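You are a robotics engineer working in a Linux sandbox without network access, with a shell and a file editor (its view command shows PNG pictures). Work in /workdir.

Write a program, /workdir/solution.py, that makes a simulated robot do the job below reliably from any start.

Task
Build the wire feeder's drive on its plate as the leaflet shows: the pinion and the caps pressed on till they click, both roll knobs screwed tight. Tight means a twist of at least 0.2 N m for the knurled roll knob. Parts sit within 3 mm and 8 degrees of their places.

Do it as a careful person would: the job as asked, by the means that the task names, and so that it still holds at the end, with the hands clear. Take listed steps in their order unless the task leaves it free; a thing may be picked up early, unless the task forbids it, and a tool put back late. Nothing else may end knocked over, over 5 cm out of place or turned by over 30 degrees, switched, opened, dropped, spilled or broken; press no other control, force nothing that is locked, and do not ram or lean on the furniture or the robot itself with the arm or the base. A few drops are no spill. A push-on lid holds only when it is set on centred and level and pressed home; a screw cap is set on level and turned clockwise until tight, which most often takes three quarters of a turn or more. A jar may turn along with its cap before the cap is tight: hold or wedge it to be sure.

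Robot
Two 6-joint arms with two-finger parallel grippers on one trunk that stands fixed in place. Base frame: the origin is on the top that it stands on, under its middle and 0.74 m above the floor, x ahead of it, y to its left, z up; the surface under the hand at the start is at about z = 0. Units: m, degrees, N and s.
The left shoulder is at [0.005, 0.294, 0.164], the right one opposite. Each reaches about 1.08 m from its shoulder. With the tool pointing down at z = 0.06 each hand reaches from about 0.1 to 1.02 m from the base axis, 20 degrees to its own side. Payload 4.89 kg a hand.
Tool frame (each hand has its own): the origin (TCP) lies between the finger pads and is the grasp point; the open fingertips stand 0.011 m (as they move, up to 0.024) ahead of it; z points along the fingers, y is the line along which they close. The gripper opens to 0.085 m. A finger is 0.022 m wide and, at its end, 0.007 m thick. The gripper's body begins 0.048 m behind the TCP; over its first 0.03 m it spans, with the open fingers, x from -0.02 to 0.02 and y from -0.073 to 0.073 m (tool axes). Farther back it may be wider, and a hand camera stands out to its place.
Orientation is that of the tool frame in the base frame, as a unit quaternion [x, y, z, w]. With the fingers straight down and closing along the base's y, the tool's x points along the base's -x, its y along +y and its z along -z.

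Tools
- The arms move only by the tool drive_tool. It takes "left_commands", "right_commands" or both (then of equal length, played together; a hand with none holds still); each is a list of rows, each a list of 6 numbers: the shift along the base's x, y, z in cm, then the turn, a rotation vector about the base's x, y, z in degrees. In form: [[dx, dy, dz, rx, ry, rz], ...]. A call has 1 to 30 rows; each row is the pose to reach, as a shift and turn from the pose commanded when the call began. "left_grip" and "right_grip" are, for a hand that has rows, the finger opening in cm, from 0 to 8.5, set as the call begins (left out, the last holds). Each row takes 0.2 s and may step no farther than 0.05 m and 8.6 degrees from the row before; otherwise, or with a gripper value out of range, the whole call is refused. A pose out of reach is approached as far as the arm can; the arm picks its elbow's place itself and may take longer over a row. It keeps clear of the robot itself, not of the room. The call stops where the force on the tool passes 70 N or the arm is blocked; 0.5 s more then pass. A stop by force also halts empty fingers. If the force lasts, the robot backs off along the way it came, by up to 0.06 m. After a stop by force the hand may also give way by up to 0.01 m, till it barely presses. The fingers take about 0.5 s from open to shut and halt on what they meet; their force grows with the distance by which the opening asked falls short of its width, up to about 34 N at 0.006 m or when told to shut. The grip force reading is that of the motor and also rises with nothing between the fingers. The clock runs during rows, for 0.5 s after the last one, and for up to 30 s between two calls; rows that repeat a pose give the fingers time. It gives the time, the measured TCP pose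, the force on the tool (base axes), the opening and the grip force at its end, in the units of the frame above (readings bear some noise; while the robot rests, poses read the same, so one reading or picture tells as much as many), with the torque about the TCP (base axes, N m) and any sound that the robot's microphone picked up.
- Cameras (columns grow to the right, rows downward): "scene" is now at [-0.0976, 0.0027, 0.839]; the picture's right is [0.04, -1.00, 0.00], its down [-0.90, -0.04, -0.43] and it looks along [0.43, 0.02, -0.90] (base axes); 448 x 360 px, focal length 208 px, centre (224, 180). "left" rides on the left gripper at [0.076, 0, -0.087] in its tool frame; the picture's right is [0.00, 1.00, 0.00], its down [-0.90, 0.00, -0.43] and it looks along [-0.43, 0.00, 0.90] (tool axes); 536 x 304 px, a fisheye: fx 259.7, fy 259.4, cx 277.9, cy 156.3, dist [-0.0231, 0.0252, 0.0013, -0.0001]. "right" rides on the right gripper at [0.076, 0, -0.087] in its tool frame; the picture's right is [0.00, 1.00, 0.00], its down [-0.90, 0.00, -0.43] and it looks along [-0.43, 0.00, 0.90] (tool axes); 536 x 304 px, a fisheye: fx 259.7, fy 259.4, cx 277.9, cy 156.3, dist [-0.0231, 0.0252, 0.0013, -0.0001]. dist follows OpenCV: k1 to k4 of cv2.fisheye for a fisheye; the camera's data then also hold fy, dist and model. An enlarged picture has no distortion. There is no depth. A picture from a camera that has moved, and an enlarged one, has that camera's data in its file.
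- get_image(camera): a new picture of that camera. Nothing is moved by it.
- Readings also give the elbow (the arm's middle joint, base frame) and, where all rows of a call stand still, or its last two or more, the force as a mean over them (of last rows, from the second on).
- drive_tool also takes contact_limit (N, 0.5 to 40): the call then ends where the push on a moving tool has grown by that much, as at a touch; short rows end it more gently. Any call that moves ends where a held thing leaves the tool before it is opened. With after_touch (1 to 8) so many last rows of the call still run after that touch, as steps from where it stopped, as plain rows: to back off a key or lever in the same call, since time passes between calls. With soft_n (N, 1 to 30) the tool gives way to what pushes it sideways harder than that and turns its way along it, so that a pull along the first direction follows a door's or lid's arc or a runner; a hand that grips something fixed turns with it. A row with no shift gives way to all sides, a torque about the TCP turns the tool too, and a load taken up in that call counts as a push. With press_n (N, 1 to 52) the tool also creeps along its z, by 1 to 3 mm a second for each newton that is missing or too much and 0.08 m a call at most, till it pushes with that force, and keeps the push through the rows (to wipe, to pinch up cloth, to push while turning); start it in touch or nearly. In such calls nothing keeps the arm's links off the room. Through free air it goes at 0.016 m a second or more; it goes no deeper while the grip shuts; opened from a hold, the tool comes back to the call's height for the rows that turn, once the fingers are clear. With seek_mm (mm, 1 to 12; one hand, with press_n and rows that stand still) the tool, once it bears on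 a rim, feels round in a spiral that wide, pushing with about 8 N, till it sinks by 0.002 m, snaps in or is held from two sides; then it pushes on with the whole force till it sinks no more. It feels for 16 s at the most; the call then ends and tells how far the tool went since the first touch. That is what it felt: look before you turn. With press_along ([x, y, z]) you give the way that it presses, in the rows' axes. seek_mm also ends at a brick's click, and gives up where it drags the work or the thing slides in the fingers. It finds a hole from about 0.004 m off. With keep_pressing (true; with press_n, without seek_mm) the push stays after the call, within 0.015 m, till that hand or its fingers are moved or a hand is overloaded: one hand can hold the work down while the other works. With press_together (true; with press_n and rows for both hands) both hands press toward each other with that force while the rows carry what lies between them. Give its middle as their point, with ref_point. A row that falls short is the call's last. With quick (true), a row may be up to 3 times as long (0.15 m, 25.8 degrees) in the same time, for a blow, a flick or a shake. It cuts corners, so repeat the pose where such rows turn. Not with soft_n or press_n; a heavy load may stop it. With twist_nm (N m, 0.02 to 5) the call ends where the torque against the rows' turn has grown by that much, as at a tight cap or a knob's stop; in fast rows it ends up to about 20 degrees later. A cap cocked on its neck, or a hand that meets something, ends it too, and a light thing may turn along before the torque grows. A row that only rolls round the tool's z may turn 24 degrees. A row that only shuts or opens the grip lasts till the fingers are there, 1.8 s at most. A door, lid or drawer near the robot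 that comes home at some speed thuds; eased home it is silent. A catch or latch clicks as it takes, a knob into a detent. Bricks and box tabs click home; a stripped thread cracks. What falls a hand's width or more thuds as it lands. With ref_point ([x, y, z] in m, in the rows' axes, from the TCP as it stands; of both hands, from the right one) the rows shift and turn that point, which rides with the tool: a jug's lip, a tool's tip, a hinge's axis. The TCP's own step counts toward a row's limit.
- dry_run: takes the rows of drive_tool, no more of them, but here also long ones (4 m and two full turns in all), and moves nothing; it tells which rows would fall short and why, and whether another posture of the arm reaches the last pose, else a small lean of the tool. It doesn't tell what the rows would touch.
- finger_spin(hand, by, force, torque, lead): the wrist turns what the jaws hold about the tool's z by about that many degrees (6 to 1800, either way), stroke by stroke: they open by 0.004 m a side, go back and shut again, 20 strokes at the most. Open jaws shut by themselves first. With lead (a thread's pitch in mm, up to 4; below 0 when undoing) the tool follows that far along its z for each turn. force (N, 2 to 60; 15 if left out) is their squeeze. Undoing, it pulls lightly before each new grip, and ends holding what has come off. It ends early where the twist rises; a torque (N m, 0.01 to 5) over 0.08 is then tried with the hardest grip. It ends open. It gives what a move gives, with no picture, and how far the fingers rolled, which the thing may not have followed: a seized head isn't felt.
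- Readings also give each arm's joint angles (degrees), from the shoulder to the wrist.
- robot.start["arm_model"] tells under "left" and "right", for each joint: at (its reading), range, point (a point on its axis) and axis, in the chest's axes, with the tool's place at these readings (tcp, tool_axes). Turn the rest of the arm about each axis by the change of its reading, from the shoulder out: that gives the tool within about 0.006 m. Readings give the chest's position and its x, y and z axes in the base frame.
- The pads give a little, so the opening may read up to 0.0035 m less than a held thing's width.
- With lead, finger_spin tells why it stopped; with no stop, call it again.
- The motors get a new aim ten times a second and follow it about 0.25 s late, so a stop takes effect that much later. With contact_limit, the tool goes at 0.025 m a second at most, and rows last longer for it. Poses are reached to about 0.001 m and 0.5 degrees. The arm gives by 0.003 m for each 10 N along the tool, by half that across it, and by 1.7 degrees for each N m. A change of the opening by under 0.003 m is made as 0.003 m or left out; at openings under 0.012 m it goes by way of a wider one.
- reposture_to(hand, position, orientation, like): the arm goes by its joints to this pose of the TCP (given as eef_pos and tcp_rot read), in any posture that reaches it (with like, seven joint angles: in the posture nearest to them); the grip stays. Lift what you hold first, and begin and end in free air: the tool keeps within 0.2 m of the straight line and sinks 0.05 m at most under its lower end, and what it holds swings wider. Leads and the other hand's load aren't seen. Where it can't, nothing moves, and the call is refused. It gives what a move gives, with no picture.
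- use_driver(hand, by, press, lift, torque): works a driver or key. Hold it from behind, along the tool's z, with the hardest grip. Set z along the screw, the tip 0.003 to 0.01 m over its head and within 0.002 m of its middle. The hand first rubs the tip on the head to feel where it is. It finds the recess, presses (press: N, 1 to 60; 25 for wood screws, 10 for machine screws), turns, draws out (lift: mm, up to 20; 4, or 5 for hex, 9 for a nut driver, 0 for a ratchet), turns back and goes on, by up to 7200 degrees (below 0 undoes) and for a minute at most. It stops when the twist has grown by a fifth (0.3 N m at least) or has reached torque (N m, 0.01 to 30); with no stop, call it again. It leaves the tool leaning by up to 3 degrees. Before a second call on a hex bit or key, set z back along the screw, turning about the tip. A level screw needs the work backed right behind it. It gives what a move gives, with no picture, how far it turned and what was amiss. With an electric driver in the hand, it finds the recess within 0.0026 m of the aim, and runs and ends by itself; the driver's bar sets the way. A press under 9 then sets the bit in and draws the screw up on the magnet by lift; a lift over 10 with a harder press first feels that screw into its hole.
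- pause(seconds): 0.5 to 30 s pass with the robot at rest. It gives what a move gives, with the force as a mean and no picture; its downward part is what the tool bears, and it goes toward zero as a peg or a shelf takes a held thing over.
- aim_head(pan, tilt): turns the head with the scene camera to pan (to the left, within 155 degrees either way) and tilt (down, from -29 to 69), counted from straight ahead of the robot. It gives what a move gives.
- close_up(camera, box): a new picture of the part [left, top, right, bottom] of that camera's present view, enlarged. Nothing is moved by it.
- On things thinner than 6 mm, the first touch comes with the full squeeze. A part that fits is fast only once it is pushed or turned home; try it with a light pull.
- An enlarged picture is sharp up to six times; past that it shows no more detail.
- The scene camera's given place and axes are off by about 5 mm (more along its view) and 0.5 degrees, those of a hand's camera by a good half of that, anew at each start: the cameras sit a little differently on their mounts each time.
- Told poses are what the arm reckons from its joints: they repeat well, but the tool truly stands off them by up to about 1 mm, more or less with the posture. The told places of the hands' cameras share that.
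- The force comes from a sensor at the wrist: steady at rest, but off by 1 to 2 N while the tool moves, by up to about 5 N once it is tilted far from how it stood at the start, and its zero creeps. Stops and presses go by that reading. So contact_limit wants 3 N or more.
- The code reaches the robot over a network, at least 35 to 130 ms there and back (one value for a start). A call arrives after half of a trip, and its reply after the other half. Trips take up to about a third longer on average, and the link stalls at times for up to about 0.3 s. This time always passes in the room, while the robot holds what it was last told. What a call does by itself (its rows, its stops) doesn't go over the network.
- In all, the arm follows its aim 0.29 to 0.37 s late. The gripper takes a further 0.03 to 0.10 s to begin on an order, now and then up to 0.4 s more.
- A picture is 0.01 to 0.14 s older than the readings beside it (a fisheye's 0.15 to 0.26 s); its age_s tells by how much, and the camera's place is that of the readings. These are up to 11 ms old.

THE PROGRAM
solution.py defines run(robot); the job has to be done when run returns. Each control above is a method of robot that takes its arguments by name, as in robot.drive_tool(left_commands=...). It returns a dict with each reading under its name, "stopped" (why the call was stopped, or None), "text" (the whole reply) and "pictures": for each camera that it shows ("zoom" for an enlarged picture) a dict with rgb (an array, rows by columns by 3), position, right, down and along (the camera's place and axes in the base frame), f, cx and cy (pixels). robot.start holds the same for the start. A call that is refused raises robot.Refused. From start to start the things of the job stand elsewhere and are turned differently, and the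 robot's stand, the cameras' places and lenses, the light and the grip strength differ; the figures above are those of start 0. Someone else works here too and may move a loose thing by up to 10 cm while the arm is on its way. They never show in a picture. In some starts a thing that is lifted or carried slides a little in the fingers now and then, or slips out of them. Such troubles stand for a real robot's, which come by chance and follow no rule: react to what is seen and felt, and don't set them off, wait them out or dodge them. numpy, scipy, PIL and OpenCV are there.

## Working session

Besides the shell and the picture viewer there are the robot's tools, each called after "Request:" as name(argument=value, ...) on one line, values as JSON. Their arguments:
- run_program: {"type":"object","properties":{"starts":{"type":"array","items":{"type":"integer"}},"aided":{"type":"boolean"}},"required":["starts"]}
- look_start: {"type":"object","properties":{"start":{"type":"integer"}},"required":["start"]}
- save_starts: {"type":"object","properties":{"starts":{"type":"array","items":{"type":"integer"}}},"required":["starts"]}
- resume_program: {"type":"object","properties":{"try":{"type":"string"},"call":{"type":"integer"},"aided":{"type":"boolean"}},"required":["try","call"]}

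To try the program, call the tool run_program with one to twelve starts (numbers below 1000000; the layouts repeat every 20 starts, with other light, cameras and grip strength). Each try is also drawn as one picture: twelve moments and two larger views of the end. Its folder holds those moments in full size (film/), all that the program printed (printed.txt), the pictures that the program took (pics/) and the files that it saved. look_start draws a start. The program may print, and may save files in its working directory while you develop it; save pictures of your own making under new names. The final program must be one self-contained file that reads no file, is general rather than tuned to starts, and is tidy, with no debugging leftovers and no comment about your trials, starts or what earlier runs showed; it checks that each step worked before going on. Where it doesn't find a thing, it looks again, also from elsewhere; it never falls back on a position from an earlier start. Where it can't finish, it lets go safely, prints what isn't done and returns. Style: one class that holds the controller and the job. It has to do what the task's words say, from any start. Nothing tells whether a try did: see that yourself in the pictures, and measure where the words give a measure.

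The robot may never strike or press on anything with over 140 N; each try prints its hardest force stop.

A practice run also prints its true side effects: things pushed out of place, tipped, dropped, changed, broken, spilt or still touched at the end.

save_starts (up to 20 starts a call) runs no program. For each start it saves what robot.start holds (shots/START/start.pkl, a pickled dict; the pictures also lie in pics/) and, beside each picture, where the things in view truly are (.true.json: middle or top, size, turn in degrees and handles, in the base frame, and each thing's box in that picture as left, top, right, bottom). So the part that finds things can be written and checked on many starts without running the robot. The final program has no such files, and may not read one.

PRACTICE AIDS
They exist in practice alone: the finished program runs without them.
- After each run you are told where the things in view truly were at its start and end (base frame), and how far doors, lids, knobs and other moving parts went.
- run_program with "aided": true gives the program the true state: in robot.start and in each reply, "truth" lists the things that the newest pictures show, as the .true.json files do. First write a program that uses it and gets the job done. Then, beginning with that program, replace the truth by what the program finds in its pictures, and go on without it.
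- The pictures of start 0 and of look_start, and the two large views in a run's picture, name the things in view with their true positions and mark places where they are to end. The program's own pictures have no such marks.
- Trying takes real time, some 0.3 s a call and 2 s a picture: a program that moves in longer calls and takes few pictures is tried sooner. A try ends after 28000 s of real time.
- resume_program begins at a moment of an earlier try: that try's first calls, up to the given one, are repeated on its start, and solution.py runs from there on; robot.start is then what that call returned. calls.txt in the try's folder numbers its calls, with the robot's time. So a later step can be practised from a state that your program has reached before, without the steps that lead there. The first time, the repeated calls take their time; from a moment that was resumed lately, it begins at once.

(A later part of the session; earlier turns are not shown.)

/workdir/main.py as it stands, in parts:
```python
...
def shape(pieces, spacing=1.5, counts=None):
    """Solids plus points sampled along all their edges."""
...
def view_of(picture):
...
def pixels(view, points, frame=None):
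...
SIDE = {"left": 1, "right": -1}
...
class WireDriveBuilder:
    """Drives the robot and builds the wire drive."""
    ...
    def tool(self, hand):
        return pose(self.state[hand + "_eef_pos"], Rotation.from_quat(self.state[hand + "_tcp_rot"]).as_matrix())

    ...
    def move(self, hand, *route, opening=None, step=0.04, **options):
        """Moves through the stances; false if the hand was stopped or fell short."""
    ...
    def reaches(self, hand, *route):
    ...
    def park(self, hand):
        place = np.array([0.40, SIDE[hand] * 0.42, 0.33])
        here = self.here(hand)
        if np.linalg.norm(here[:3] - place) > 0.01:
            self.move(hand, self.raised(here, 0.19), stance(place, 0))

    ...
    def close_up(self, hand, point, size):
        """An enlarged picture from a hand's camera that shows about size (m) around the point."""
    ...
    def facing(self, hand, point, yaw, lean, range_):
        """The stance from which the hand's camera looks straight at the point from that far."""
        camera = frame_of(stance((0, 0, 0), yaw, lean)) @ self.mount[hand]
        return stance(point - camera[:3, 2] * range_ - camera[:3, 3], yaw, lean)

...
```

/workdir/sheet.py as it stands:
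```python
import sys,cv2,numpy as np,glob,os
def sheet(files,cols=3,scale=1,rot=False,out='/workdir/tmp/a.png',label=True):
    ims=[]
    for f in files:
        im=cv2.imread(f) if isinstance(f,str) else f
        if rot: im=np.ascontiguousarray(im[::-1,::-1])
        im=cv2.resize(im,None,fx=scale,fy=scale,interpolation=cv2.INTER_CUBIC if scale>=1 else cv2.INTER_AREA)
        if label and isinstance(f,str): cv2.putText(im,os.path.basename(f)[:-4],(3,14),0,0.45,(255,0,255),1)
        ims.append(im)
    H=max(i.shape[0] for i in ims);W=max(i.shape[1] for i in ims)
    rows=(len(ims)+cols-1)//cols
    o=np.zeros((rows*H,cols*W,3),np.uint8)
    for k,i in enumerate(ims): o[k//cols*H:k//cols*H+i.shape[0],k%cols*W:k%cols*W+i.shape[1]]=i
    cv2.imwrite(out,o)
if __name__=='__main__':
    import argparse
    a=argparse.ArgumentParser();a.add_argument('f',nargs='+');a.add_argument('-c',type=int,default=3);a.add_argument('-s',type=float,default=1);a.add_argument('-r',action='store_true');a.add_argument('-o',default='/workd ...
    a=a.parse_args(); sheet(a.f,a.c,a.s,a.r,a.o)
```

Request:
resume_program(try="runs/010_start18", call=337, aided=true)

```text
start 18: the program ran to its end; ended at 698 s after 86 calls; force stops 0; side effects: none; picture: runs/012_start18/film.png
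truly, at the start (base frame, m): centre wire guide middle [0.181, -0.031, 0.014], turned -83.0 degrees; inlet wire guide middle [0.146, 0.233, 0.013], turned -51.0 degrees; outlet wire guide middle [0.165, -0.188, 0.013], turned -67.0 degrees; roll gear middle [0.473, 0.102, 0.005], turned -116.0 degrees; grooved feed roll middle [0.315, 0.238, 0.007], turned -78.0 degrees; plain pressure roll middle [0.321, 0.316, 0.007], turned -83.0 degrees; left pressure arm middle [0.419, 0.246, 0.017], turned -60.0 degrees; spring tensioner middle [0.361, 0.406, 0.012], turned -86.0 degrees; roll gear middle [0.311, -0.172, 0.005], turned -104.0 degrees; grooved feed roll middle [0.347, -0.25, 0.007], turned -89.0 degrees; plain pressure roll middle [0.345, -0.319, 0.007], turned -78.0 degrees; right pressure arm middle [0.421, -0.129, 0.017], turned -86.0 degrees; spring tensioner middle [0.413, -0.412, 0.012], turned -63.0 degrees; motor pinion middle [0.145, 0.06, 0.011], turned -109.0 degrees; knurled roll knob middle [0.215, 0.272, 0.009], turned -94.0 degrees; axle cap middle [0.379, 0.353, 0.007], turned -109.0 degrees
truly, at the end (base frame, m): centre wire guide middle [0.31, 0.0, 0.08], turned -90.0 degrees; inlet wire guide middle [0.146, 0.233, 0.013], turned -51.0 degrees; outlet wire guide middle [0.31, -0.072, 0.079], turned 90.0 degrees; roll gear middle [0.29, 0.038, 0.071], turned -179.0 degrees; grooved feed roll middle [0.29, 0.038, 0.083], turned -160.0 degrees; plain pressure roll middle [0.33, 0.038, 0.083], turned -68.0 degrees; left pressure arm middle [0.345, 0.049, 0.083], turned -90.0 degrees; spring tensioner middle [0.383, 0.082, 0.078], turned -89.0 degrees; roll gear middle [0.26, -0.165, 0.005], turned -108.0 degrees; grooved feed roll middle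 [0.29, -0.038, 0.073], turned 6.0 degrees; plain pressure roll middle [0.33, -0.038, 0.083], turned -70.0 degrees; right pressure arm middle [0.345, -0.05, 0.083], turned -90.0 degrees; spring tensioner middle [0.383, -0.082, 0.078], turned -91.0 degrees; motor pinion middle [0.25, -0.01, 0.088], turned -129.0 degrees; knurled roll knob middle [0.29, 0.038, 0.101], turned -117.0 degrees; axle cap middle [0.33, 0.037, 0.098], turned -122.0 degrees
.8, 2.3] T [0.03, 0.15, -0.02] w 0.0 28.6 -0.1 ["left joints allow a turn about the tool's z of: [150.0, -200.0]"]
   set t 657.9 p [0.3593, 0.2467, 0.0275] F [1.4, -1.5, 0.6] T [0.16, 0.12, -0.06] w 0.0 30.6 -20.0 ["left joints allow a turn about the tool's z of: [160.0, -180.0]"]
  look 0.01 0.01 [10.14 -5.06  0.  ]
   down t 668.4 p [0.36, 0.2449, 0.0273] F [-0.5, -1.4, 0.9] T [0.2, -0.08, 0.01] w 0.0244 0.1 -20.0 ["left joints allow a turn about the tool's z of: [160.0, -180.0]"]
   grip t 669.7 p [0.36, 0.2449, 0.0273] F [-0.3, -1.0, 1.0] T [0.13, -0.06, 0.01] w 0.0 31.5 -20.0 ["left joints allow a turn about the tool's z of: [160.0, -180.0]"]
room 0.003740522392789821
   hover t 674.4 p [0.3622, 0.0187, 0.1314] F [0.0, 0.0, 0.7] T [-0.02, -0.01, 0.01] w 0.0 31.7 -19.5 ["left joints allow a turn about the tool's z of: [190.0, -150.0]"]
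  held 0.0 [ 0.  0. -0.] plate 0.71 [ 0.22 -0.29 -0.13]
   in 6.0 t 680.6 p [0.3619, 0.0188, 0.1229] F [0.0, -0.5, 1.3] T [0.09, 0.01, 0.02] w 0.0 31.1 -20.0 ["left joints allow a turn about the tool's z of: [190.0, -150.0]", "stopped in row 6 (left hand): the force on the tool changed by as much as was asked; the commanded pose now lies on the row's line, as far along as the tool got"]
   press 5 6.0 t 682.5 p [0.362, 0.0188, 0.1229] F [-1.0, 0.5, 6.1] T [0.08, 0.01, 0.01] w 0.0 31.4 -20.0 ["left joints allow a turn about the tool's z of: [190.0, -150.0]"]
   press 10 5.9 t 684.5 p [0.362, 0.0188, 0.1228] F [-2.0, 1.4, 11.4] T [0.11, 0.08, 0.02] w 0.0 31.1 -20.0 ["left joints allow a turn about the tool's z of: [190.0, -150.0]"]
   press 15 5.9 t 686.4 p [0.362, 0.0188, 0.1228] F [-3.0, 2.3, 16.5] T [0.14, 0.11, 0.03] w 0.0 31.0 -20.0 ["left joints allow a turn about the tool's z of: [190.0, -150.0]"]
   press 20 5.9 t 688.4 p [0.3619, 0.0188, 0.1228] F [-3.9, 3.2, 21.3] T [0.15, 0.17, 0.01] w 0.0 31.4 -20.0 ["left joints allow a turn about the tool's z of: [190.0, -150.0]"]
   press 30 5.9 t 690.3 p [0.3619, 0.0188, 0.1228] F [-5.4, 4.8, 29.2] T [0.15, 0.23, 0.01] w 0.0 31.2 -20.0 ["left joints allow a turn about the tool's z of: [190.0, -150.0]"]
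   press 40 5.9 t 692.3 p [0.3619, 0.0188, 0.1228] F [-8.1, 7.0, 41.5] T [0.2, 0.27, 0.04] w 0.0 31.2 -20.0 ["left joints allow a turn about the tool's z of: [190.0, -150.0]"]
   open t 694.5 p [0.3621, 0.0187, 0.1229] F [0.1, -0.1, 0.4] T [0.01, 0.01, -0.01] w 0.0208 0.0 -20.0 ["left joints allow a turn about the tool's z of: [190.0, -150.0]"]
  put 0.3 [-0.07  0.01 -0.12]
```

```bash
cd /workdir; sed -e "s/\"left joints allow[^\"]*\"//" runs/012_start18/printed.txt | head -48 | cut -c1-700; rm -f tmp/a.png; python sheet.py -c 4 -s 0.7 runs/012_start18/o0*.png
```

```text
dict_keys(['stopped', 'text', 'time_s', 'left_eef_pos', 'left_tcp_rot', 'left_ft_force', 'left_ft_torque', 'left_gripper_width', 'left_gripper_force', 'left_joint angles', 'left_elbow', 'right_eef_pos', 'right_tcp_rot', 'right_ft_force', 'right_ft_torque', 'right_gripper_width', 'right_gripper_force', 'right_joint angles', 'right_elbow', 'right hand out of reach, approached as far as the arm can', 'chest position', 'chest axes', 'head pan, tilt', 'right hand would fall short', 'truth', 'pictures', 'arm_model'])
  look 0.7 0.63 [-0.42  0.81  0.05]
   down t 454.5 p [0.2229, 0.2665, 0.0332] F [0.6, -1.7, 1.2] T [0.16, -0.01, -0.04] w 0.0348 0.2 -43.8 []
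   grip t 455.9 p [0.223, 0.2664, 0.0329] F [0.8, -1.5, 1.1] T [0.15, 0.06, -0.02] w 0.0268 39.1 -43.8 []
   set t 463.2 p [0.3599, 0.247, 0.0331] F [2.1, -0.8, 1.1] T [0.07, 0.18, 0.0] w 0.0268 39.0 -20.2 [, "stopped in row 8 (left hand): the force on the tool changed by as much as was asked; the commanded pose now lies on the row's line, as far along as the tool got"]
  look 0.77 0.75 [0.92 0.99 0.08]
   down t 473.0 p [0.351, 0.2509, 0.0304] F [0.1, 0.0, 0.4] T [0.02, -0.01, 0.01] w 0.0356 0.0 -19.9 []
   grip t 474.4 p [0.3511, 0.2509, 0.0304] F [0.0, 0.2, 0.5] T [-0.03, -0.01, 0.02] w 0.0268 39.2 -19.9 []
room 0.007101605715271049
   hover t 479.5 p [0.2903, 0.0387, 0.1335] F [-0.4, -0.4, 0.7] T [0.06, -0.05, 0.01] w 0.0268 38.7 -60.3 []
  held 0.65 [0.63 0.44 0.02] plate 0.67 [-0.38  0.13 -0.19]
   in 7.8 t 485.3 p [0.2902, 0.0379, 0.1278] F [-0.7, -0.3, 1.8] T [0.06, -0.02, 0.03] w 0.0268 39.0 -59.6 [, "stopped in row 5 (left hand): the force on the tool changed by as much as was asked; the commanded pose now lies on the row's line, as far along as the tool got"]
   spin 6.0 t 513.9 p [0.2899, 0.0381, 0.126] F [-0.3, -0.3, 0.4] T [0.04, -0.06, 0.0] w 0.0408 0.2 -60.0 ['fingers rolled: 360.0', 'strokes: 4']
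{'stopped': None, 'time_s': 513.9, 'head pan, tilt': [1.7, 64.0], 'stopped in row 8 (left hand)': "the force on the tool changed by as much as was asked; the commanded pose now lies on the row's line, as far along as the tool got", 'stopped in row 5 (left hand)': "the force on the tool changed by as much as was asked; the commanded pose now lies on the row's line, as far along as the tool got", 'fingers rolled': 360.0, 'strokes': 4}
   spin 4.4 t 542.2 p [0.2903, 0.0382, 0.1244] F [0.0, 0.4, 0.2] T [-0.07, -0.01, 0.01] w 0.0408 0.2 -59.7 ['fingers rolled: 360.0', 'strokes: 4']
{'stopped': None, 'time_s': 542.2, 'head pan, tilt': [1.7, 64.0], 'stopped in row 8 (left hand)': "the force on the tool changed by as much as was asked; the commanded pose now lies on the row's line, as far along as the tool got", 'stopped in row 5 (left hand)': "the force on the tool changed by as much as was asked; the commanded pose now lies on the row's line, as far along as the tool got", 'fingers rolled': 360.0, 'strokes': 4}
   spin 3.0 t 570.6 p [0.2907, 0.038, 0.123] F [-0.2, -0.4, -0.1] T [0.05, -0.04, 0.02] w 0.0408 0.0 -59.4 ['fingers rolled: 360.0', 'strokes: 4']
{'stopped': None, 'time_s': 570.6, 'head pan, tilt': [1.7, 64.0], 'stopped in row 8 (left hand)': "the force on the tool changed by as much as was asked; the commanded pose now lies on the row's line, as far along as the tool got", 'stopped in row 5 (left hand)': "the force on the tool changed by as much as was asked; the commanded pose now lies on the row's line, as far along as the tool got", 'fingers rolled': 360.0, 'strokes': 4}
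   spin 1.1 t 600.1 p [0.2902, 0.0377, 0.1211] F [-0.1, -0.4, -0.1] T [0.07, -0.01, 0.0] w 0.0408 0.1 -59.3 ['fingers rolled: 360.0', 'strokes: 4']
{'stopped': None, 'time_s': 600.1, 'head pan, tilt': [1.7, 64.0], 'stopped in row 8 (left hand)': "the force on the tool changed by as much as was asked; the commanded pose now lies on the row's line, as far along as the tool got", 'stopped in row 5 (left hand)': "the force on the tool changed by as much as was asked; the commanded pose now lies on the row's line, as far along as the tool got", 'fingers rolled': 360.0, 'strokes': 4}
   open t 601.5 p [0.2902, 0.0377, 0.1211] F [0.1, -0.2, 0.1] T [0.03, 0.02, 0.0] w 0.0308 0.1 -59.3 []
  put 0.71 [-0.23  0.04  1.81]
  look 0.9 0.92 [-0.28  0.53 -0.03]
   down t 612.3 p [0.3786, 0.3533, 0.0261] F [0.1, -0.1, 0.9] T [0.01, 0.02, 0.0] w 0.0283 0.1 -10.2 []
   grip t 613.7 p [0.3786, 0.3533, 0.0261] F [-0.1, 0.0, 0.9] T [0.02, -0.02, 0.01] w 0.0196 38.9 -10.2 []
room 0.002412954467166259
   hover t 619.0 p [0.3302, 0.0379, 0.1309] F [-0.4, 0.0, 0.5] T [-0.01, -0.06, 0.0] w 0.0196 38.6 -19.8 []
  held 0.82 [-0.01  0.86  0.01] plate 0.79 [ 0.2   0.03 -0.26]
   in 7.4 t 624.9 p [0.3295, 0.0377, 0.1231] F [-0.3, -0.4, 0.3] T [0.05, -0.05, -0.01] w 0.0196 38.6 -19.8 [, "stopped in row 6 (left hand): the force on the tool changed by as much as was asked; the commanded pose now lies on the row's line, as far along as the tool got"]
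   press 5 1.7 t 626.9 p [0.3298, 0.0373, 0.1174] F [-1.6, 0.5, 7.0] T [0.06, -0.04, 0.01] w 0.0196 38.4 -19.8 []
   press 10 1.7 t 628.8 p [0.3299, 0.0373, 0.1174] F [-2.4, 1.4, 11.1] T [0.12, 0.02, 0.0] w 0.0196 38.7 -19.8 []
   press 15 1.5 t 630.8 p [0.3299, 0.0372, 0.1172] F [-3.5, 2.7, 16.5] T [0.1, 0.04, 0.01] w 0.0196 38.9 -19.8 []
   press 20 0.7 t 632.8 p [0.3298, 0.0372, 0.1164] F [-4.5, 3.8, 21.4] T [0.07, 0.05, 0.03] w 0.0196 38.9 -19.8 [, 'heard: snap']
   press 30 0.2 t 634.8 p [0.33, 0.0372, 0.1159] F [-5.4, 4.9, 28.1] T [0.08, 0.07, 0.03] w 0.0196 38.5 -19.8 []
   press 40 -1.9 t 636.7 p [0.3302, 0.0372, 0.1138] F [-5.6, 7.4, 41.7] T [0.09, 0.09, 0.08] w 0.0196 39.1 -19.7 []
   open t 638.9 p [0.33, 0.0373, 0.1139] F [-0.3, -0.6, 0.3] T [0.07, -0.06, 0.0] w 0.0237 0.1 -19.7 []
  put 0.94 [ 0.54 -0.15  0.45]
  look 0.53 0.23 [ 9.99  3.37 -0.  ]
   down t 649.7 p [0.2677, 0.4222, 0.0396] F [1.9, -0.3, 1.7] T [0.01, 0.12, 0.01] w 0.0252 0.5 -0.1 [, "stopped in row 6 (left hand): the force on the tool changed by as much as was asked; the commanded pose now lies on the row's line, as far along as the tool got"]
   grip t 651.0 p [0.2678, 0.4222, 0.04] F [2.1, -0.8, 2.3] T [0.03, 0.15, -0.02] w 0.0 28.6 -0.1 []
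   set t 657.9 p [0.3593, 0.2467, 0.0275] F [1.4, -1.5, 0.6] T [0.16, 0.12, -0.06] w 0.0 30.6 -20.0 []
  look 0.01 0.01 [10.14 -5.06  0.  ]
   down t 668.4 p [0.36, 0.2449, 0.0273] F [-0.5, -1.4, 0.9] T [0.2, -0.08, 0.01] w 0.0244 0.1 -20.0 []
   grip t 669.7 p [0.36, 0.2449, 0.0273] F [-0.3, -1.0, 1.0] T [0.13, -0.06, 0.01] w 0.0 31.5 -20.0 []
room 0.003740522392789821
   hover t 674.4 p [0.3622, 0.0187, 0.1314] F [0.0, 0.0, 0.7] T [-0.02, -0.01, 0.01] w 0.0 31.7 -19.5 []
  held 0.0 [ 0.  0. -0.] plate 0.71 [ 0.22 -0.29 -0.13]
   in 6.0 t 680.6 p [0.3619, 0.0188, 0.1229] F [0.0, -0.5, 1.3] T [0.09, 0.01, 0.02] w 0.0 31.1 -20.0 [, "stopped in row 6 (left hand): the force on the tool changed by as much as was asked; the commanded pose now lies on the row's line, as far along as the tool got"]
```

View /workdir/tmp/a.png

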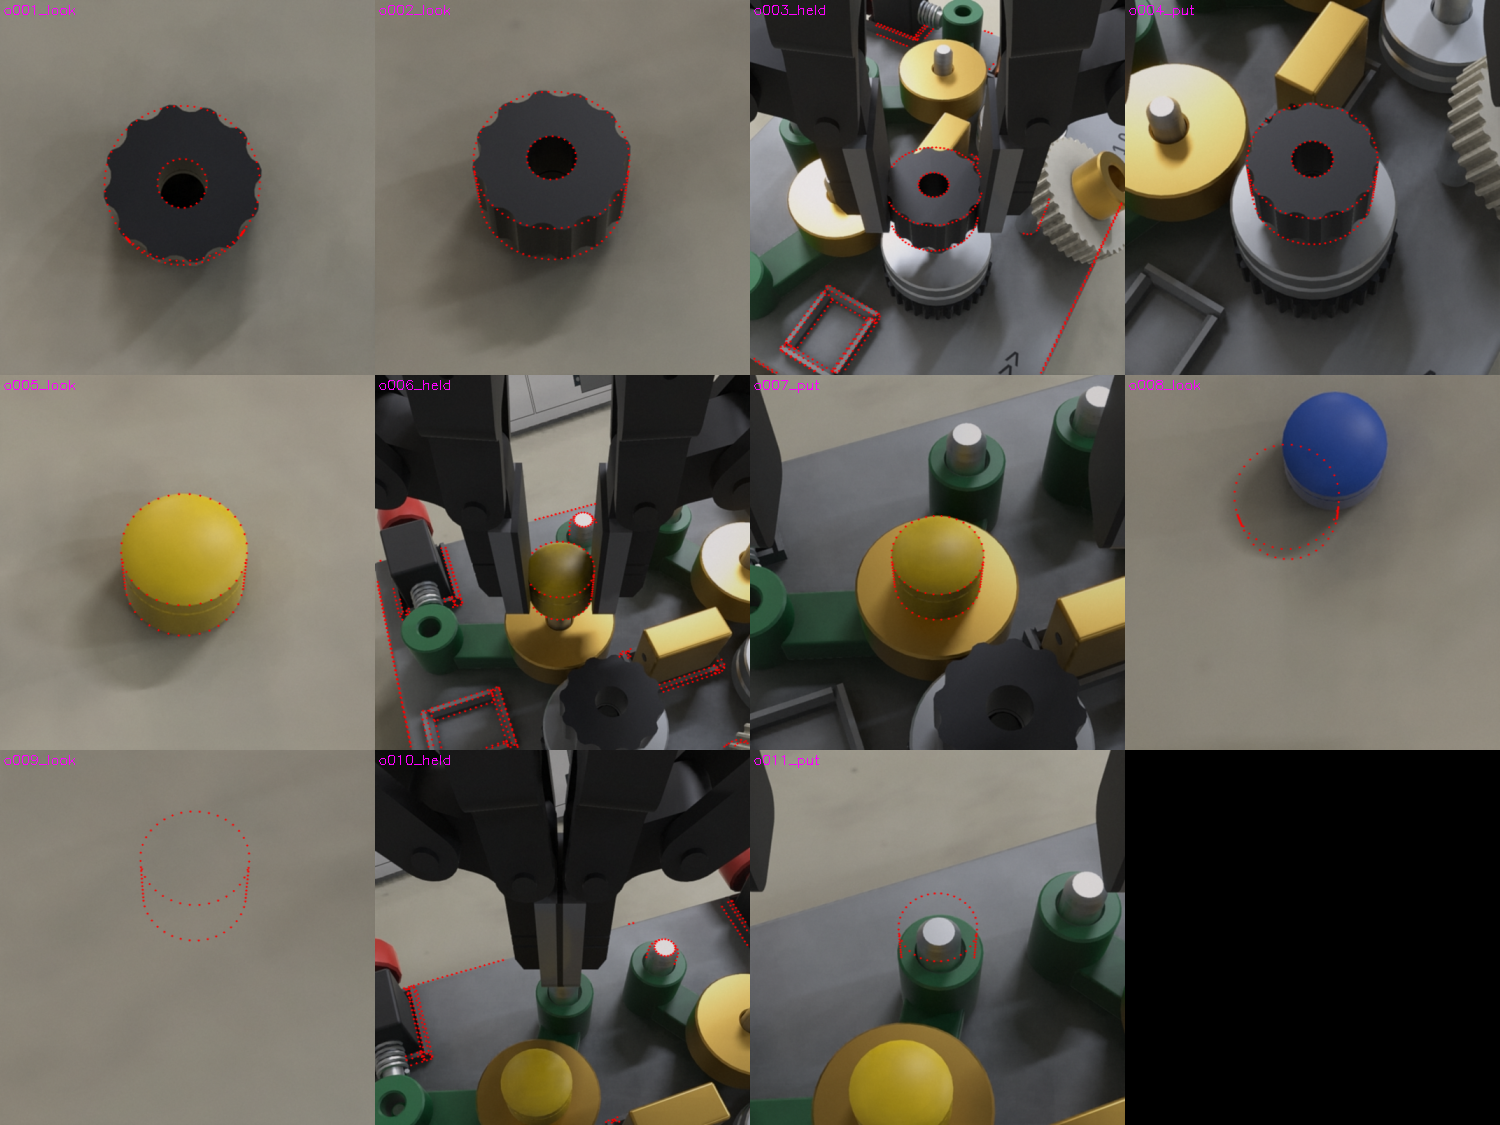

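```bash
cd /workdir; grep -n finger_spin runs/012_start18/calls.txt; head -3 runs/012_start18/calls.txt;  cat > solution.py <<'E'
import sys,time; sys.path.insert(0,'/workdir')
from main import *
def run(robot):
    t0=time.time()
    def show(r):
        print(round(time.time()-t0),{k:v for k,v in r.items() if k in('left_eef_pos','left_ft_force','left_ft_torque','left_gripper_width') or not k.startswith(('left','right','text','pict','arm','truth','chest','head'))})
    for tq in (0.3,0.3,0.3):
        r=robot.finger_spin(hand='left',by=900,force=20,torque=tq,lead=1.5); show(r)
    print(r['text'])
    show(robot.drive_tool(left_commands=[[0]*6]*2,left_grip=0))
    for i in range(8):
        show(robot.drive_tool(left_commands=[[0,0,0,0,0,-0.5],[0,0,0,0,0,-0.5]]))
E
```

```text
362:362 513.9 s finger_spin
363:363 542.2 s finger_spin
364:364 570.6 s finger_spin
365:365 600.1 s finger_spin
1 2.5 s drive_tool
2 5.5 s drive_tool
3 9.0 s drive_tool
```

Request:
resume_program(try="runs/012_start18", call=365, aided=true)

```text
start 18: the program ran to its end; ended at 695 s after 12 calls; force stops 0; side effects: drive knob0 is still touched; picture: runs/013_start18/film.png
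truly, at the start (base frame, m): centre wire guide middle [0.181, -0.031, 0.014], turned -83.0 degrees; inlet wire guide middle [0.146, 0.233, 0.013], turned -51.0 degrees; outlet wire guide middle [0.165, -0.188, 0.013], turned -67.0 degrees; roll gear middle [0.473, 0.102, 0.005], turned -116.0 degrees; grooved feed roll middle [0.315, 0.238, 0.007], turned -78.0 degrees; plain pressure roll middle [0.321, 0.316, 0.007], turned -83.0 degrees; left pressure arm middle [0.419, 0.246, 0.017], turned -60.0 degrees; spring tensioner middle [0.361, 0.406, 0.012], turned -86.0 degrees; roll gear middle [0.311, -0.172, 0.005], turned -104.0 degrees; grooved feed roll middle [0.347, -0.25, 0.007], turned -89.0 degrees; plain pressure roll middle [0.345, -0.319, 0.007], turned -78.0 degrees; right pressure arm middle [0.421, -0.129, 0.017], turned -86.0 degrees; spring tensioner middle [0.413, -0.412, 0.012], turned -63.0 degrees; motor pinion middle [0.145, 0.06, 0.011], turned -109.0 degrees; knurled roll knob middle [0.215, 0.272, 0.009], turned -94.0 degrees; axle cap middle [0.379, 0.353, 0.007], turned -109.0 degrees
truly, at the end (base frame, m): centre wire guide middle [0.31, 0.0, 0.08], turned -90.0 degrees; inlet wire guide middle [0.146, 0.233, 0.013], turned -51.0 degrees; outlet wire guide middle [0.31, -0.072, 0.079], turned 90.0 degrees; roll gear middle [0.29, 0.038, 0.071], turned -180.0 degrees; grooved feed roll middle [0.29, 0.038, 0.083], turned -160.0 degrees; plain pressure roll middle [0.33, 0.038, 0.083], turned -69.0 degrees; left pressure arm middle [0.346, 0.05, 0.083], turned -91.0 degrees; spring tensioner middle [0.383, 0.082, 0.078], turned -89.0 degrees; roll gear middle [0.26, -0.165, 0.005], turned -108.0 degrees; grooved feed roll middle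 [0.29, -0.038, 0.073], turned 6.0 degrees; plain pressure roll middle [0.33, -0.038, 0.083], turned -70.0 degrees; right pressure arm middle [0.345, -0.05, 0.083], turned -90.0 degrees; spring tensioner middle [0.383, -0.082, 0.078], turned -91.0 degrees; motor pinion middle [0.25, -0.01, 0.088], turned -129.0 degrees; knurled roll knob middle [0.29, 0.038, 0.099], turned -134.0 degrees; axle cap middle [0.379, 0.353, 0.007], turned -109.0 degrees
8, -0.002, -0.01]
left_ft_force: [0.0, 0.0, 0.0]
left_mean force: [0.21, -0.26, 0.01]
left_ft_torque: [0.0, -0.02, 0.0]
left_gripper_width: 0.0408
left_gripper_force: 0.1
left_joint angles: [41.1, 1.2, 0.0, 124.2, 124.5, 89.3, 12.0]
left_elbow: [0.0621, 0.4091, 0.5892]
right_eef_pos: [0.4003, -0.4203, 0.33]
right_tcp_rot: [0.002, 1.0, 0.001, 0.001]
right_ft_force: [0.5, -0.2, 0.2]
right_mean force: [0.22, -0.23, 0.12]
right_ft_torque: [0.04, 0.09, -0.02]
right_gripper_width: 0.0605
right_gripper_force: 0.0
right_joint angles: [-23.3, -24.9, 0.0, 111.6, 86.8, 89.9, -23.1]
right_elbow: [-0.102, -0.343, 0.5491]
chest position: [0.0002, 0.0001, 0.1639]
chest axes: [[1.0, 0.0, 0.0], [0.0, 1.0, 0.0], [0.0, 0.0, 1.0]]
head pan, tilt: [1.7, 64.0]
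fingers rolled: 0.0
strokes: 2
stopped: the twist at the wrist rose to the torque asked for
122 {'stopped': None, 'time_s': 685.6, 'left_eef_pos': [0.2904, 0.038, 0.1183], 'left_ft_force': [1.2, 0.3, 0.4], 'left_ft_torque': [-0.23, 0.23, 0.09], 'left_gripper_width': 0.0268}
125 {'stopped': None, 'time_s': 686.8, 'left_eef_pos': [0.2904, 0.038, 0.1183], 'left_ft_force': [-0.6, 0.2, 1.0], 'left_ft_torque': [-0.26, 0.16, 0.23], 'left_gripper_width': 0.0268}
127 {'stopped': None, 'time_s': 688.0, 'left_eef_pos': [0.2904, 0.0379, 0.1183], 'left_ft_force': [0.3, 1.0, 1.4], 'left_ft_torque': [-0.01, 0.04, 0.26], 'left_gripper_width': 0.0268}
130 {'stopped': None, 'time_s': 689.4, 'left_eef_pos': [0.2903, 0.0379, 0.1183], 'left_ft_force': [-0.1, -2.0, -0.2], 'left_ft_torque': [0.38, -0.13, 0.11], 'left_gripper_width': 0.0268}
132 {'stopped': None, 'time_s': 690.5, 'left_eef_pos': [0.2904, 0.0379, 0.1183], 'left_ft_force': [-0.6, -0.9, -0.1], 'left_ft_torque': [0.2, -0.23, 0.13], 'left_gripper_width': 0.0268}
135 {'stopped': None, 'time_s': 691.6, 'left_eef_pos': [0.2904, 0.038, 0.1182], 'left_ft_force': [-0.3, 1.7, 0.5], 'left_ft_torque': [0.0, 0.01, 0.32], 'left_gripper_width': 0.0268}
138 {'stopped': None, 'time_s': 692.9, 'left_eef_pos': [0.2904, 0.038, 0.1182], 'left_ft_force': [-0.1, 0.5, 0.0], 'left_ft_torque': [-0.18, 0.14, 0.27], 'left_gripper_width': 0.0268}
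140 {'stopped': None, 'time_s': 694.0, 'left_eef_pos': [0.2903, 0.038, 0.1182], 'left_ft_force': [0.1, 0.2, 0.0], 'left_ft_torque': [-0.11, 0.18, 0.22], 'left_gripper_width': 0.0264}
143 {'stopped': None, 'time_s': 695.2, 'left_eef_pos': [0.2903, 0.0379, 0.1182], 'left_ft_force': [-0.5, 0.0, -0.4], 'left_ft_torque': [0.21, -0.23, 0.21], 'left_gripper_width': 0.0268}
```

```bash
cd /workdir; head -4 runs/013_start18/printed.txt | cut -c1-500; cat runs/013_start18/calls.txt | tail -13
```

```text
86 {'stopped': 'the twist at the wrist rose to the torque asked for', 'time_s': 661.1, 'left_eef_pos': [0.2905, 0.0382, 0.1178], 'left_ft_force': [0.1, 0.2, 0.7], 'left_ft_torque': [-0.02, 0.0, 0.01], 'left_gripper_width': 0.0408, 'fingers rolled': 722.0, 'strokes': 7}
103 {'stopped': 'the twist at the wrist rose to the torque asked for', 'time_s': 672.8, 'left_eef_pos': [0.2905, 0.0381, 0.118], 'left_ft_force': [-0.4, -0.6, 0.4], 'left_ft_torque': [0.08, -0.06, -0.01], 'left_gripper_width': 0.0408, 'fingers rolled': 0.0, 'strokes': 2}
120 {'stopped': 'the twist at the wrist rose to the torque asked for', 'time_s': 684.2, 'left_eef_pos': [0.2904, 0.038, 0.1182], 'left_ft_force': [0.0, 0.0, 0.0], 'left_ft_torque': [0.0, -0.02, 0.0], 'left_gripper_width': 0.0408, 'fingers rolled': 0.0, 'strokes': 2}
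time_s: 684.2
365 600.1 s finger_spin
366 661.1 s finger_spin
367 672.8 s finger_spin
368 684.2 s finger_spin
369 685.6 s drive_tool
370 686.8 s drive_tool
371 688.0 s drive_tool
372 689.4 s drive_tool
373 690.5 s drive_tool
374 691.6 s drive_tool
375 692.9 s drive_tool
376 694.0 s drive_tool
377 695.2 s drive_tool
```

```bash
cd /workdir; cat > solution.py <<'E'
import sys,time; sys.path.insert(0,'/workdir')
from main import *
import pickle
def run(robot):
    b=WireDriveBuilder(robot); t0=time.time(); rec=[]
    rows={}
    for h in SIDE: b.park(h)
    scene=view_of(robot.start['pictures']['scene']); H,W=scene.rgb.shape[:2]
    def tile(tag,x,y,z,hx,hy):
        c=pixels(scene,np.array([(x+a*hx,y+c*hy,z) for a in(-1,1) for c in(-1,1)]))
        lo,hi=c.min(0),c.max(0); half=max((hi-lo)/2/(W,H))*np.array([W,H]); mid=np.clip((lo+hi)/2,half,(W,H)-half)
        r=robot.close_up(camera='scene',box=np.r_[mid-half,mid+half].astype(int).tolist())
        rec.append(dict(tag=tag,pic=r['pictures']['zoom'],truth=r.get('truth')))
    tile('middle',0.45,0,0.1,0.27,0.33)
    for x in (0.22,0.47):
        for y in (-0.42,-0.14,0.14,0.42): tile('tile',x,y,0,0.15,0.17)
    for h in SIDE:
        spots=[(np.r_[b.shoulder[h]+0.21*np.array([np.cos(a),SIDE[h]*np.sin(a)]),0],np.degrees(a)*SIDE[h],-45) for a in np.radians((-50,-5))]
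        spots.append((np.array([0.44,SIDE[h]*0.1,0]),0,-25))
        for p,yaw,lean in spots:
            tg=b.facing(h,p,yaw,lean,0.30)
            if not b.reaches(h,tg): print('no',h,p,tg); continue
            b.move(h,tg)
            v=b.close_up(h,p,0.26)
            rec.append(dict(tag='hand',hand=h,view=Record(frame=v.frame,focal=v.focal,centre=v.centre,lens=None,rgb=v.rgb,cache={}),tool=b.tool(h)))
        b.park(h)
    pickle.dump((rec,robot.start['truth'],{k:v for k,v in b.state.items() if k!='pictures'}),open('rec.pkl','wb'))
    print(time.time()-t0,[len(r.get('truth') or []) for r in rec])
E
```

```text
(no output)
```

Request:
run_program(starts=[0,1,2,3], aided=true)

```text
start 0: the program ran to its end; ended at 29 s after 31 calls; force stops 0; side effects: none; picture: runs/014_start0/film.png
truly, at the start (base frame, m): centre wire guide middle [0.281, -0.168, 0.014], turned -69.0 degrees; inlet wire guide middle [0.253, 0.177, 0.013], turned -120.0 degrees; outlet wire guide middle [0.177, -0.149, 0.013], turned -67.0 degrees; roll gear middle [0.207, 0.044, 0.005], turned -103.0 degrees; grooved feed roll middle [0.325, 0.233, 0.007], turned -78.0 degrees; plain pressure roll middle [0.345, 0.319, 0.007], turned -105.0 degrees; left pressure arm middle [0.379, 0.144, 0.017], turned -64.0 degrees; spring tensioner middle [0.331, 0.443, 0.012], turned -95.0 degrees; roll gear middle [0.341, -0.147, 0.005], turned -117.0 degrees; grooved feed roll middle [0.35, -0.235, 0.007], turned -75.0 degrees; plain pressure roll middle [0.358, -0.303, 0.007], turned -104.0 degrees; right pressure arm middle [0.457, -0.227, 0.017], turned -65.0 degrees; spring tensioner middle [0.464, -0.421, 0.012], turned -98.0 degrees; motor pinion middle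 [0.182, 0.129, 0.011], turned -85.0 degrees; knurled roll knob middle [0.177, 0.229, 0.009], turned -103.0 degrees; axle cap middle [0.438, 0.329, 0.007], turned -67.0 degrees
truly, at the end (base frame, m): centre wire guide middle [0.281, -0.168, 0.014], turned -69.0 degrees; inlet wire guide middle [0.253, 0.177, 0.013], turned -120.0 degrees; outlet wire guide middle [0.177, -0.149, 0.013], turned -67.0 degrees; roll gear middle [0.207, 0.044, 0.005], turned -103.0 degrees; grooved feed roll middle [0.325, 0.233, 0.007], turned -78.0 degrees; plain pressure roll middle [0.345, 0.319, 0.007], turned -105.0 degrees; left pressure arm middle [0.379, 0.144, 0.017], turned -64.0 degrees; spring tensioner middle [0.331, 0.443, 0.012], turned -95.0 degrees; roll gear middle [0.341, -0.147, 0.005], turned -117.0 degrees; grooved feed roll middle [0.35, -0.235, 0.007], turned -75.0 degrees; plain pressure roll middle [0.358, -0.303, 0.007], turned -104.0 degrees; right pressure arm middle [0.457, -0.227, 0.017], turned -65.0 degrees; spring tensioner middle [0.464, -0.421, 0.012], turned -98.0 degrees; motor pinion middle [0.182, 0.129, 0.011], turned -85.0 degrees; knurled roll knob middle [0.177, 0.229, 0.009], turned -103.0 degrees; axle cap middle [0.438, 0.329, 0.007], turned -67.0 degrees
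37.639673709869385 [16, 16, 16, 16, 16, 16, 16, 16, 16, 0, 0, 0, 0, 0, 0]

start 1: the program ran to its end; ended at 30 s after 31 calls; force stops 0; side effects: none; picture: runs/014_start1/film.png
truly, at the start (base frame, m): centre wire guide middle [0.273, -0.168, 0.014], turned -107.0 degrees; inlet wire guide middle [0.217, 0.223, 0.013], turned -60.0 degrees; outlet wire guide middle [0.142, -0.219, 0.013], turned -123.0 degrees; roll gear middle [0.42, 0.121, 0.005], turned -68.0 degrees; grooved feed roll middle [0.333, 0.238, 0.007], turned -88.0 degrees; plain pressure roll middle [0.315, 0.317, 0.007], turned -95.0 degrees; left pressure arm middle [0.425, 0.212, 0.017], turned -112.0 degrees; spring tensioner middle [0.363, 0.425, 0.012], turned -54.0 degrees; roll gear middle [0.345, -0.16, 0.005], turned -100.0 degrees; grooved feed roll middle [0.354, -0.257, 0.007], turned -89.0 degrees; plain pressure roll middle [0.359, -0.336, 0.007], turned -127.0 degrees; right pressure arm middle [0.435, -0.239, 0.017], turned -84.0 degrees; spring tensioner middle [0.466, -0.395, 0.012], turned -121.0 degrees; motor pinion middle [0.328, 0.145, 0.011], turned -59.0 degrees; knurled roll knob middle [0.256, 0.297, 0.009], turned -65.0 degrees; axle cap middle [0.419, 0.297, 0.007], turned -95.0 degrees
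truly, at the end (base frame, m): centre wire guide middle [0.273, -0.168, 0.014], turned -107.0 degrees; inlet wire guide middle [0.217, 0.223, 0.013], turned -60.0 degrees; outlet wire guide middle [0.142, -0.219, 0.013], turned -123.0 degrees; roll gear middle [0.42, 0.121, 0.005], turned -68.0 degrees; grooved feed roll middle [0.333, 0.238, 0.007], turned -88.0 degrees; plain pressure roll middle [0.315, 0.317, 0.007], turned -95.0 degrees; left pressure arm middle [0.425, 0.212, 0.017], turned -112.0 degrees; spring tensioner middle [0.363, 0.425, 0.012], turned -54.0 degrees; roll gear middle [0.345, -0.16, 0.005], turned -100.0 degrees; grooved feed roll middle [0.354, -0.257, 0.007], turned -89.0 degrees; plain pressure roll middle [0.359, -0.336, 0.007], turned -127.0 degrees; right pressure arm middle [0.435, -0.239, 0.017], turned -84.0 degrees; spring tensioner middle [0.466, -0.395, 0.012], turned -121.0 degrees; motor pinion middle [0.328, 0.145, 0.011], turned -59.0 degrees; knurled roll knob middle [0.256, 0.297, 0.009], turned -65.0 degrees; axle cap middle [0.419, 0.297, 0.007], turned -95.0 degrees
39.76842761039734 [16, 16, 16, 16, 16, 16, 16, 16, 16, 0, 0, 0, 0, 0, 0]

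start 2: the program ran to its end; ended at 30 s after 31 calls; force stops 0; side effects: none; picture: runs/014_start2/film.png
truly, at the start (base frame, m): centre wire guide middle [0.243, -0.256, 0.014], turned -71.0 degrees; inlet wire guide middle [0.342, 0.037, 0.013], turned -101.0 degrees; outlet wire guide middle [0.214, -0.39, 0.013], turned -80.0 degrees; roll gear middle [0.427, 0.021, 0.005], turned -106.0 degrees; grooved feed roll middle [0.353, 0.144, 0.007], turned -119.0 degrees; plain pressure roll middle [0.346, 0.216, 0.007], turned -104.0 degrees; left pressure arm middle [0.447, 0.128, 0.017], turned -102.0 degrees; spring tensioner middle [0.484, 0.268, 0.012], turned -59.0 degrees; roll gear middle [0.337, -0.263, 0.005], turned -99.0 degrees; grooved feed roll middle [0.349, -0.327, 0.007], turned -96.0 degrees; plain pressure roll middle [0.331, -0.407, 0.007], turned -56.0 degrees; right pressure arm middle [0.427, -0.315, 0.017], turned -112.0 degrees; spring tensioner middle [0.357, -0.507, 0.012], turned -124.0 degrees; motor pinion middle [0.186, 0.018, 0.011], turned -77.0 degrees; knurled roll knob middle [0.171, 0.117, 0.009], turned -53.0 degrees; axle cap middle [0.452, 0.215, 0.007], turned -106.0 degrees
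truly, at the end (base frame, m): centre wire guide middle [0.243, -0.256, 0.014], turned -71.0 degrees; inlet wire guide middle [0.342, 0.037, 0.013], turned -101.0 degrees; outlet wire guide middle [0.214, -0.39, 0.013], turned -80.0 degrees; roll gear middle [0.427, 0.021, 0.005], turned -106.0 degrees; grooved feed roll middle [0.353, 0.144, 0.007], turned -119.0 degrees; plain pressure roll middle [0.346, 0.216, 0.007], turned -104.0 degrees; left pressure arm middle [0.447, 0.128, 0.017], turned -102.0 degrees; spring tensioner middle [0.484, 0.268, 0.012], turned -59.0 degrees; roll gear middle [0.337, -0.263, 0.005], turned -99.0 degrees; grooved feed roll middle [0.349, -0.327, 0.007], turned -96.0 degrees; plain pressure roll middle [0.331, -0.407, 0.007], turned -56.0 degrees; right pressure arm middle [0.427, -0.315, 0.017], turned -112.0 degrees; spring tensioner middle [0.357, -0.507, 0.012], turned -124.0 degrees; motor pinion middle [0.186, 0.018, 0.011], turned -77.0 degrees; knurled roll knob middle [0.171, 0.117, 0.009], turned -53.0 degrees; axle cap middle [0.452, 0.215, 0.007], turned -106.0 degrees
41.39309096336365 [16, 16, 16, 16, 16, 16, 16, 16, 16, 0, 0, 0, 0, 0, 0]

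start 3: the program ran to its end; ended at 28 s after 31 calls; force stops 0; side effects: none; picture: runs/014_start3/film.png
truly, at the start (base frame, m): centre wire guide middle [0.206, -0.108, 0.014], turned -86.0 degrees; inlet wire guide middle [0.144, 0.212, 0.013], turned -91.0 degrees; outlet wire guide middle [0.167, -0.187, 0.013], turned -74.0 degrees; roll gear middle [0.34, 0.122, 0.005], turned -109.0 degrees; grooved feed roll middle [0.338, 0.257, 0.007], turned -108.0 degrees; plain pressure roll middle [0.201, 0.308, 0.007], turned -68.0 degrees; left pressure arm middle [0.428, 0.209, 0.017], turned -89.0 degrees; spring tensioner middle [0.456, 0.404, 0.012], turned -89.0 degrees; roll gear middle [0.323, -0.207, 0.005], turned -66.0 degrees; grooved feed roll middle [0.422, -0.133, 0.007], turned -98.0 degrees; plain pressure roll middle [0.21, -0.349, 0.007], turned -104.0 degrees; right pressure arm middle [0.433, -0.235, 0.017], turned -86.0 degrees; spring tensioner middle [0.376, -0.374, 0.012], turned -114.0 degrees; motor pinion middle [0.199, 0.123, 0.011], turned -110.0 degrees; knurled roll knob middle [0.345, 0.314, 0.009], turned -82.0 degrees; axle cap middle [0.287, 0.351, 0.007], turned -112.0 degrees
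truly, at the end (base frame, m): centre wire guide middle [0.206, -0.108, 0.014], turned -86.0 degrees; inlet wire guide middle [0.144, 0.212, 0.013], turned -91.0 degrees; outlet wire guide middle [0.167, -0.187, 0.013], turned -74.0 degrees; roll gear middle [0.34, 0.122, 0.005], turned -109.0 degrees; grooved feed roll middle [0.338, 0.257, 0.007], turned -108.0 degrees; left pressure arm middle [0.428, 0.209, 0.017], turned -89.0 degrees; spring tensioner middle [0.456, 0.404, 0.012], turned -89.0 degrees; roll gear middle [0.323, -0.207, 0.005], turned -66.0 degrees; grooved feed roll middle [0.422, -0.133, 0.007], turned -98.0 degrees; plain pressure roll middle [0.21, -0.349, 0.007], turned -104.0 degrees; right pressure arm middle [0.433, -0.235, 0.017], turned -86.0 degrees; spring tensioner middle [0.376, -0.374, 0.012], turned -114.0 degrees; motor pinion middle [0.199, 0.123, 0.011], turned -110.0 degrees; knurled roll knob middle [0.345, 0.314, 0.009], turned -82.0 degrees; axle cap middle [0.287, 0.351, 0.007], turned -112.0 degrees; knurled roll knob middle [0.247, -0.284, 0.009], turned -61.0 degrees
37.57858920097351 [16, 16, 16, 16, 16, 16, 16, 16, 16, 0, 0, 0, 0, 0, 0]
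```

```bash
cd /workdir; rm -f tmp/a.png; python sheet.py -c 4 -s 0.85 runs/*_start2/pics/*zoom.png; ls runs
```

```text
002_start1
003_start5
004_start5
005_start5
006_start5
007_start5
008_start5
009_start18
010_start18
011_start18
012_start18
013_start18
014_start0
014_start1
014_start2
014_start3
```

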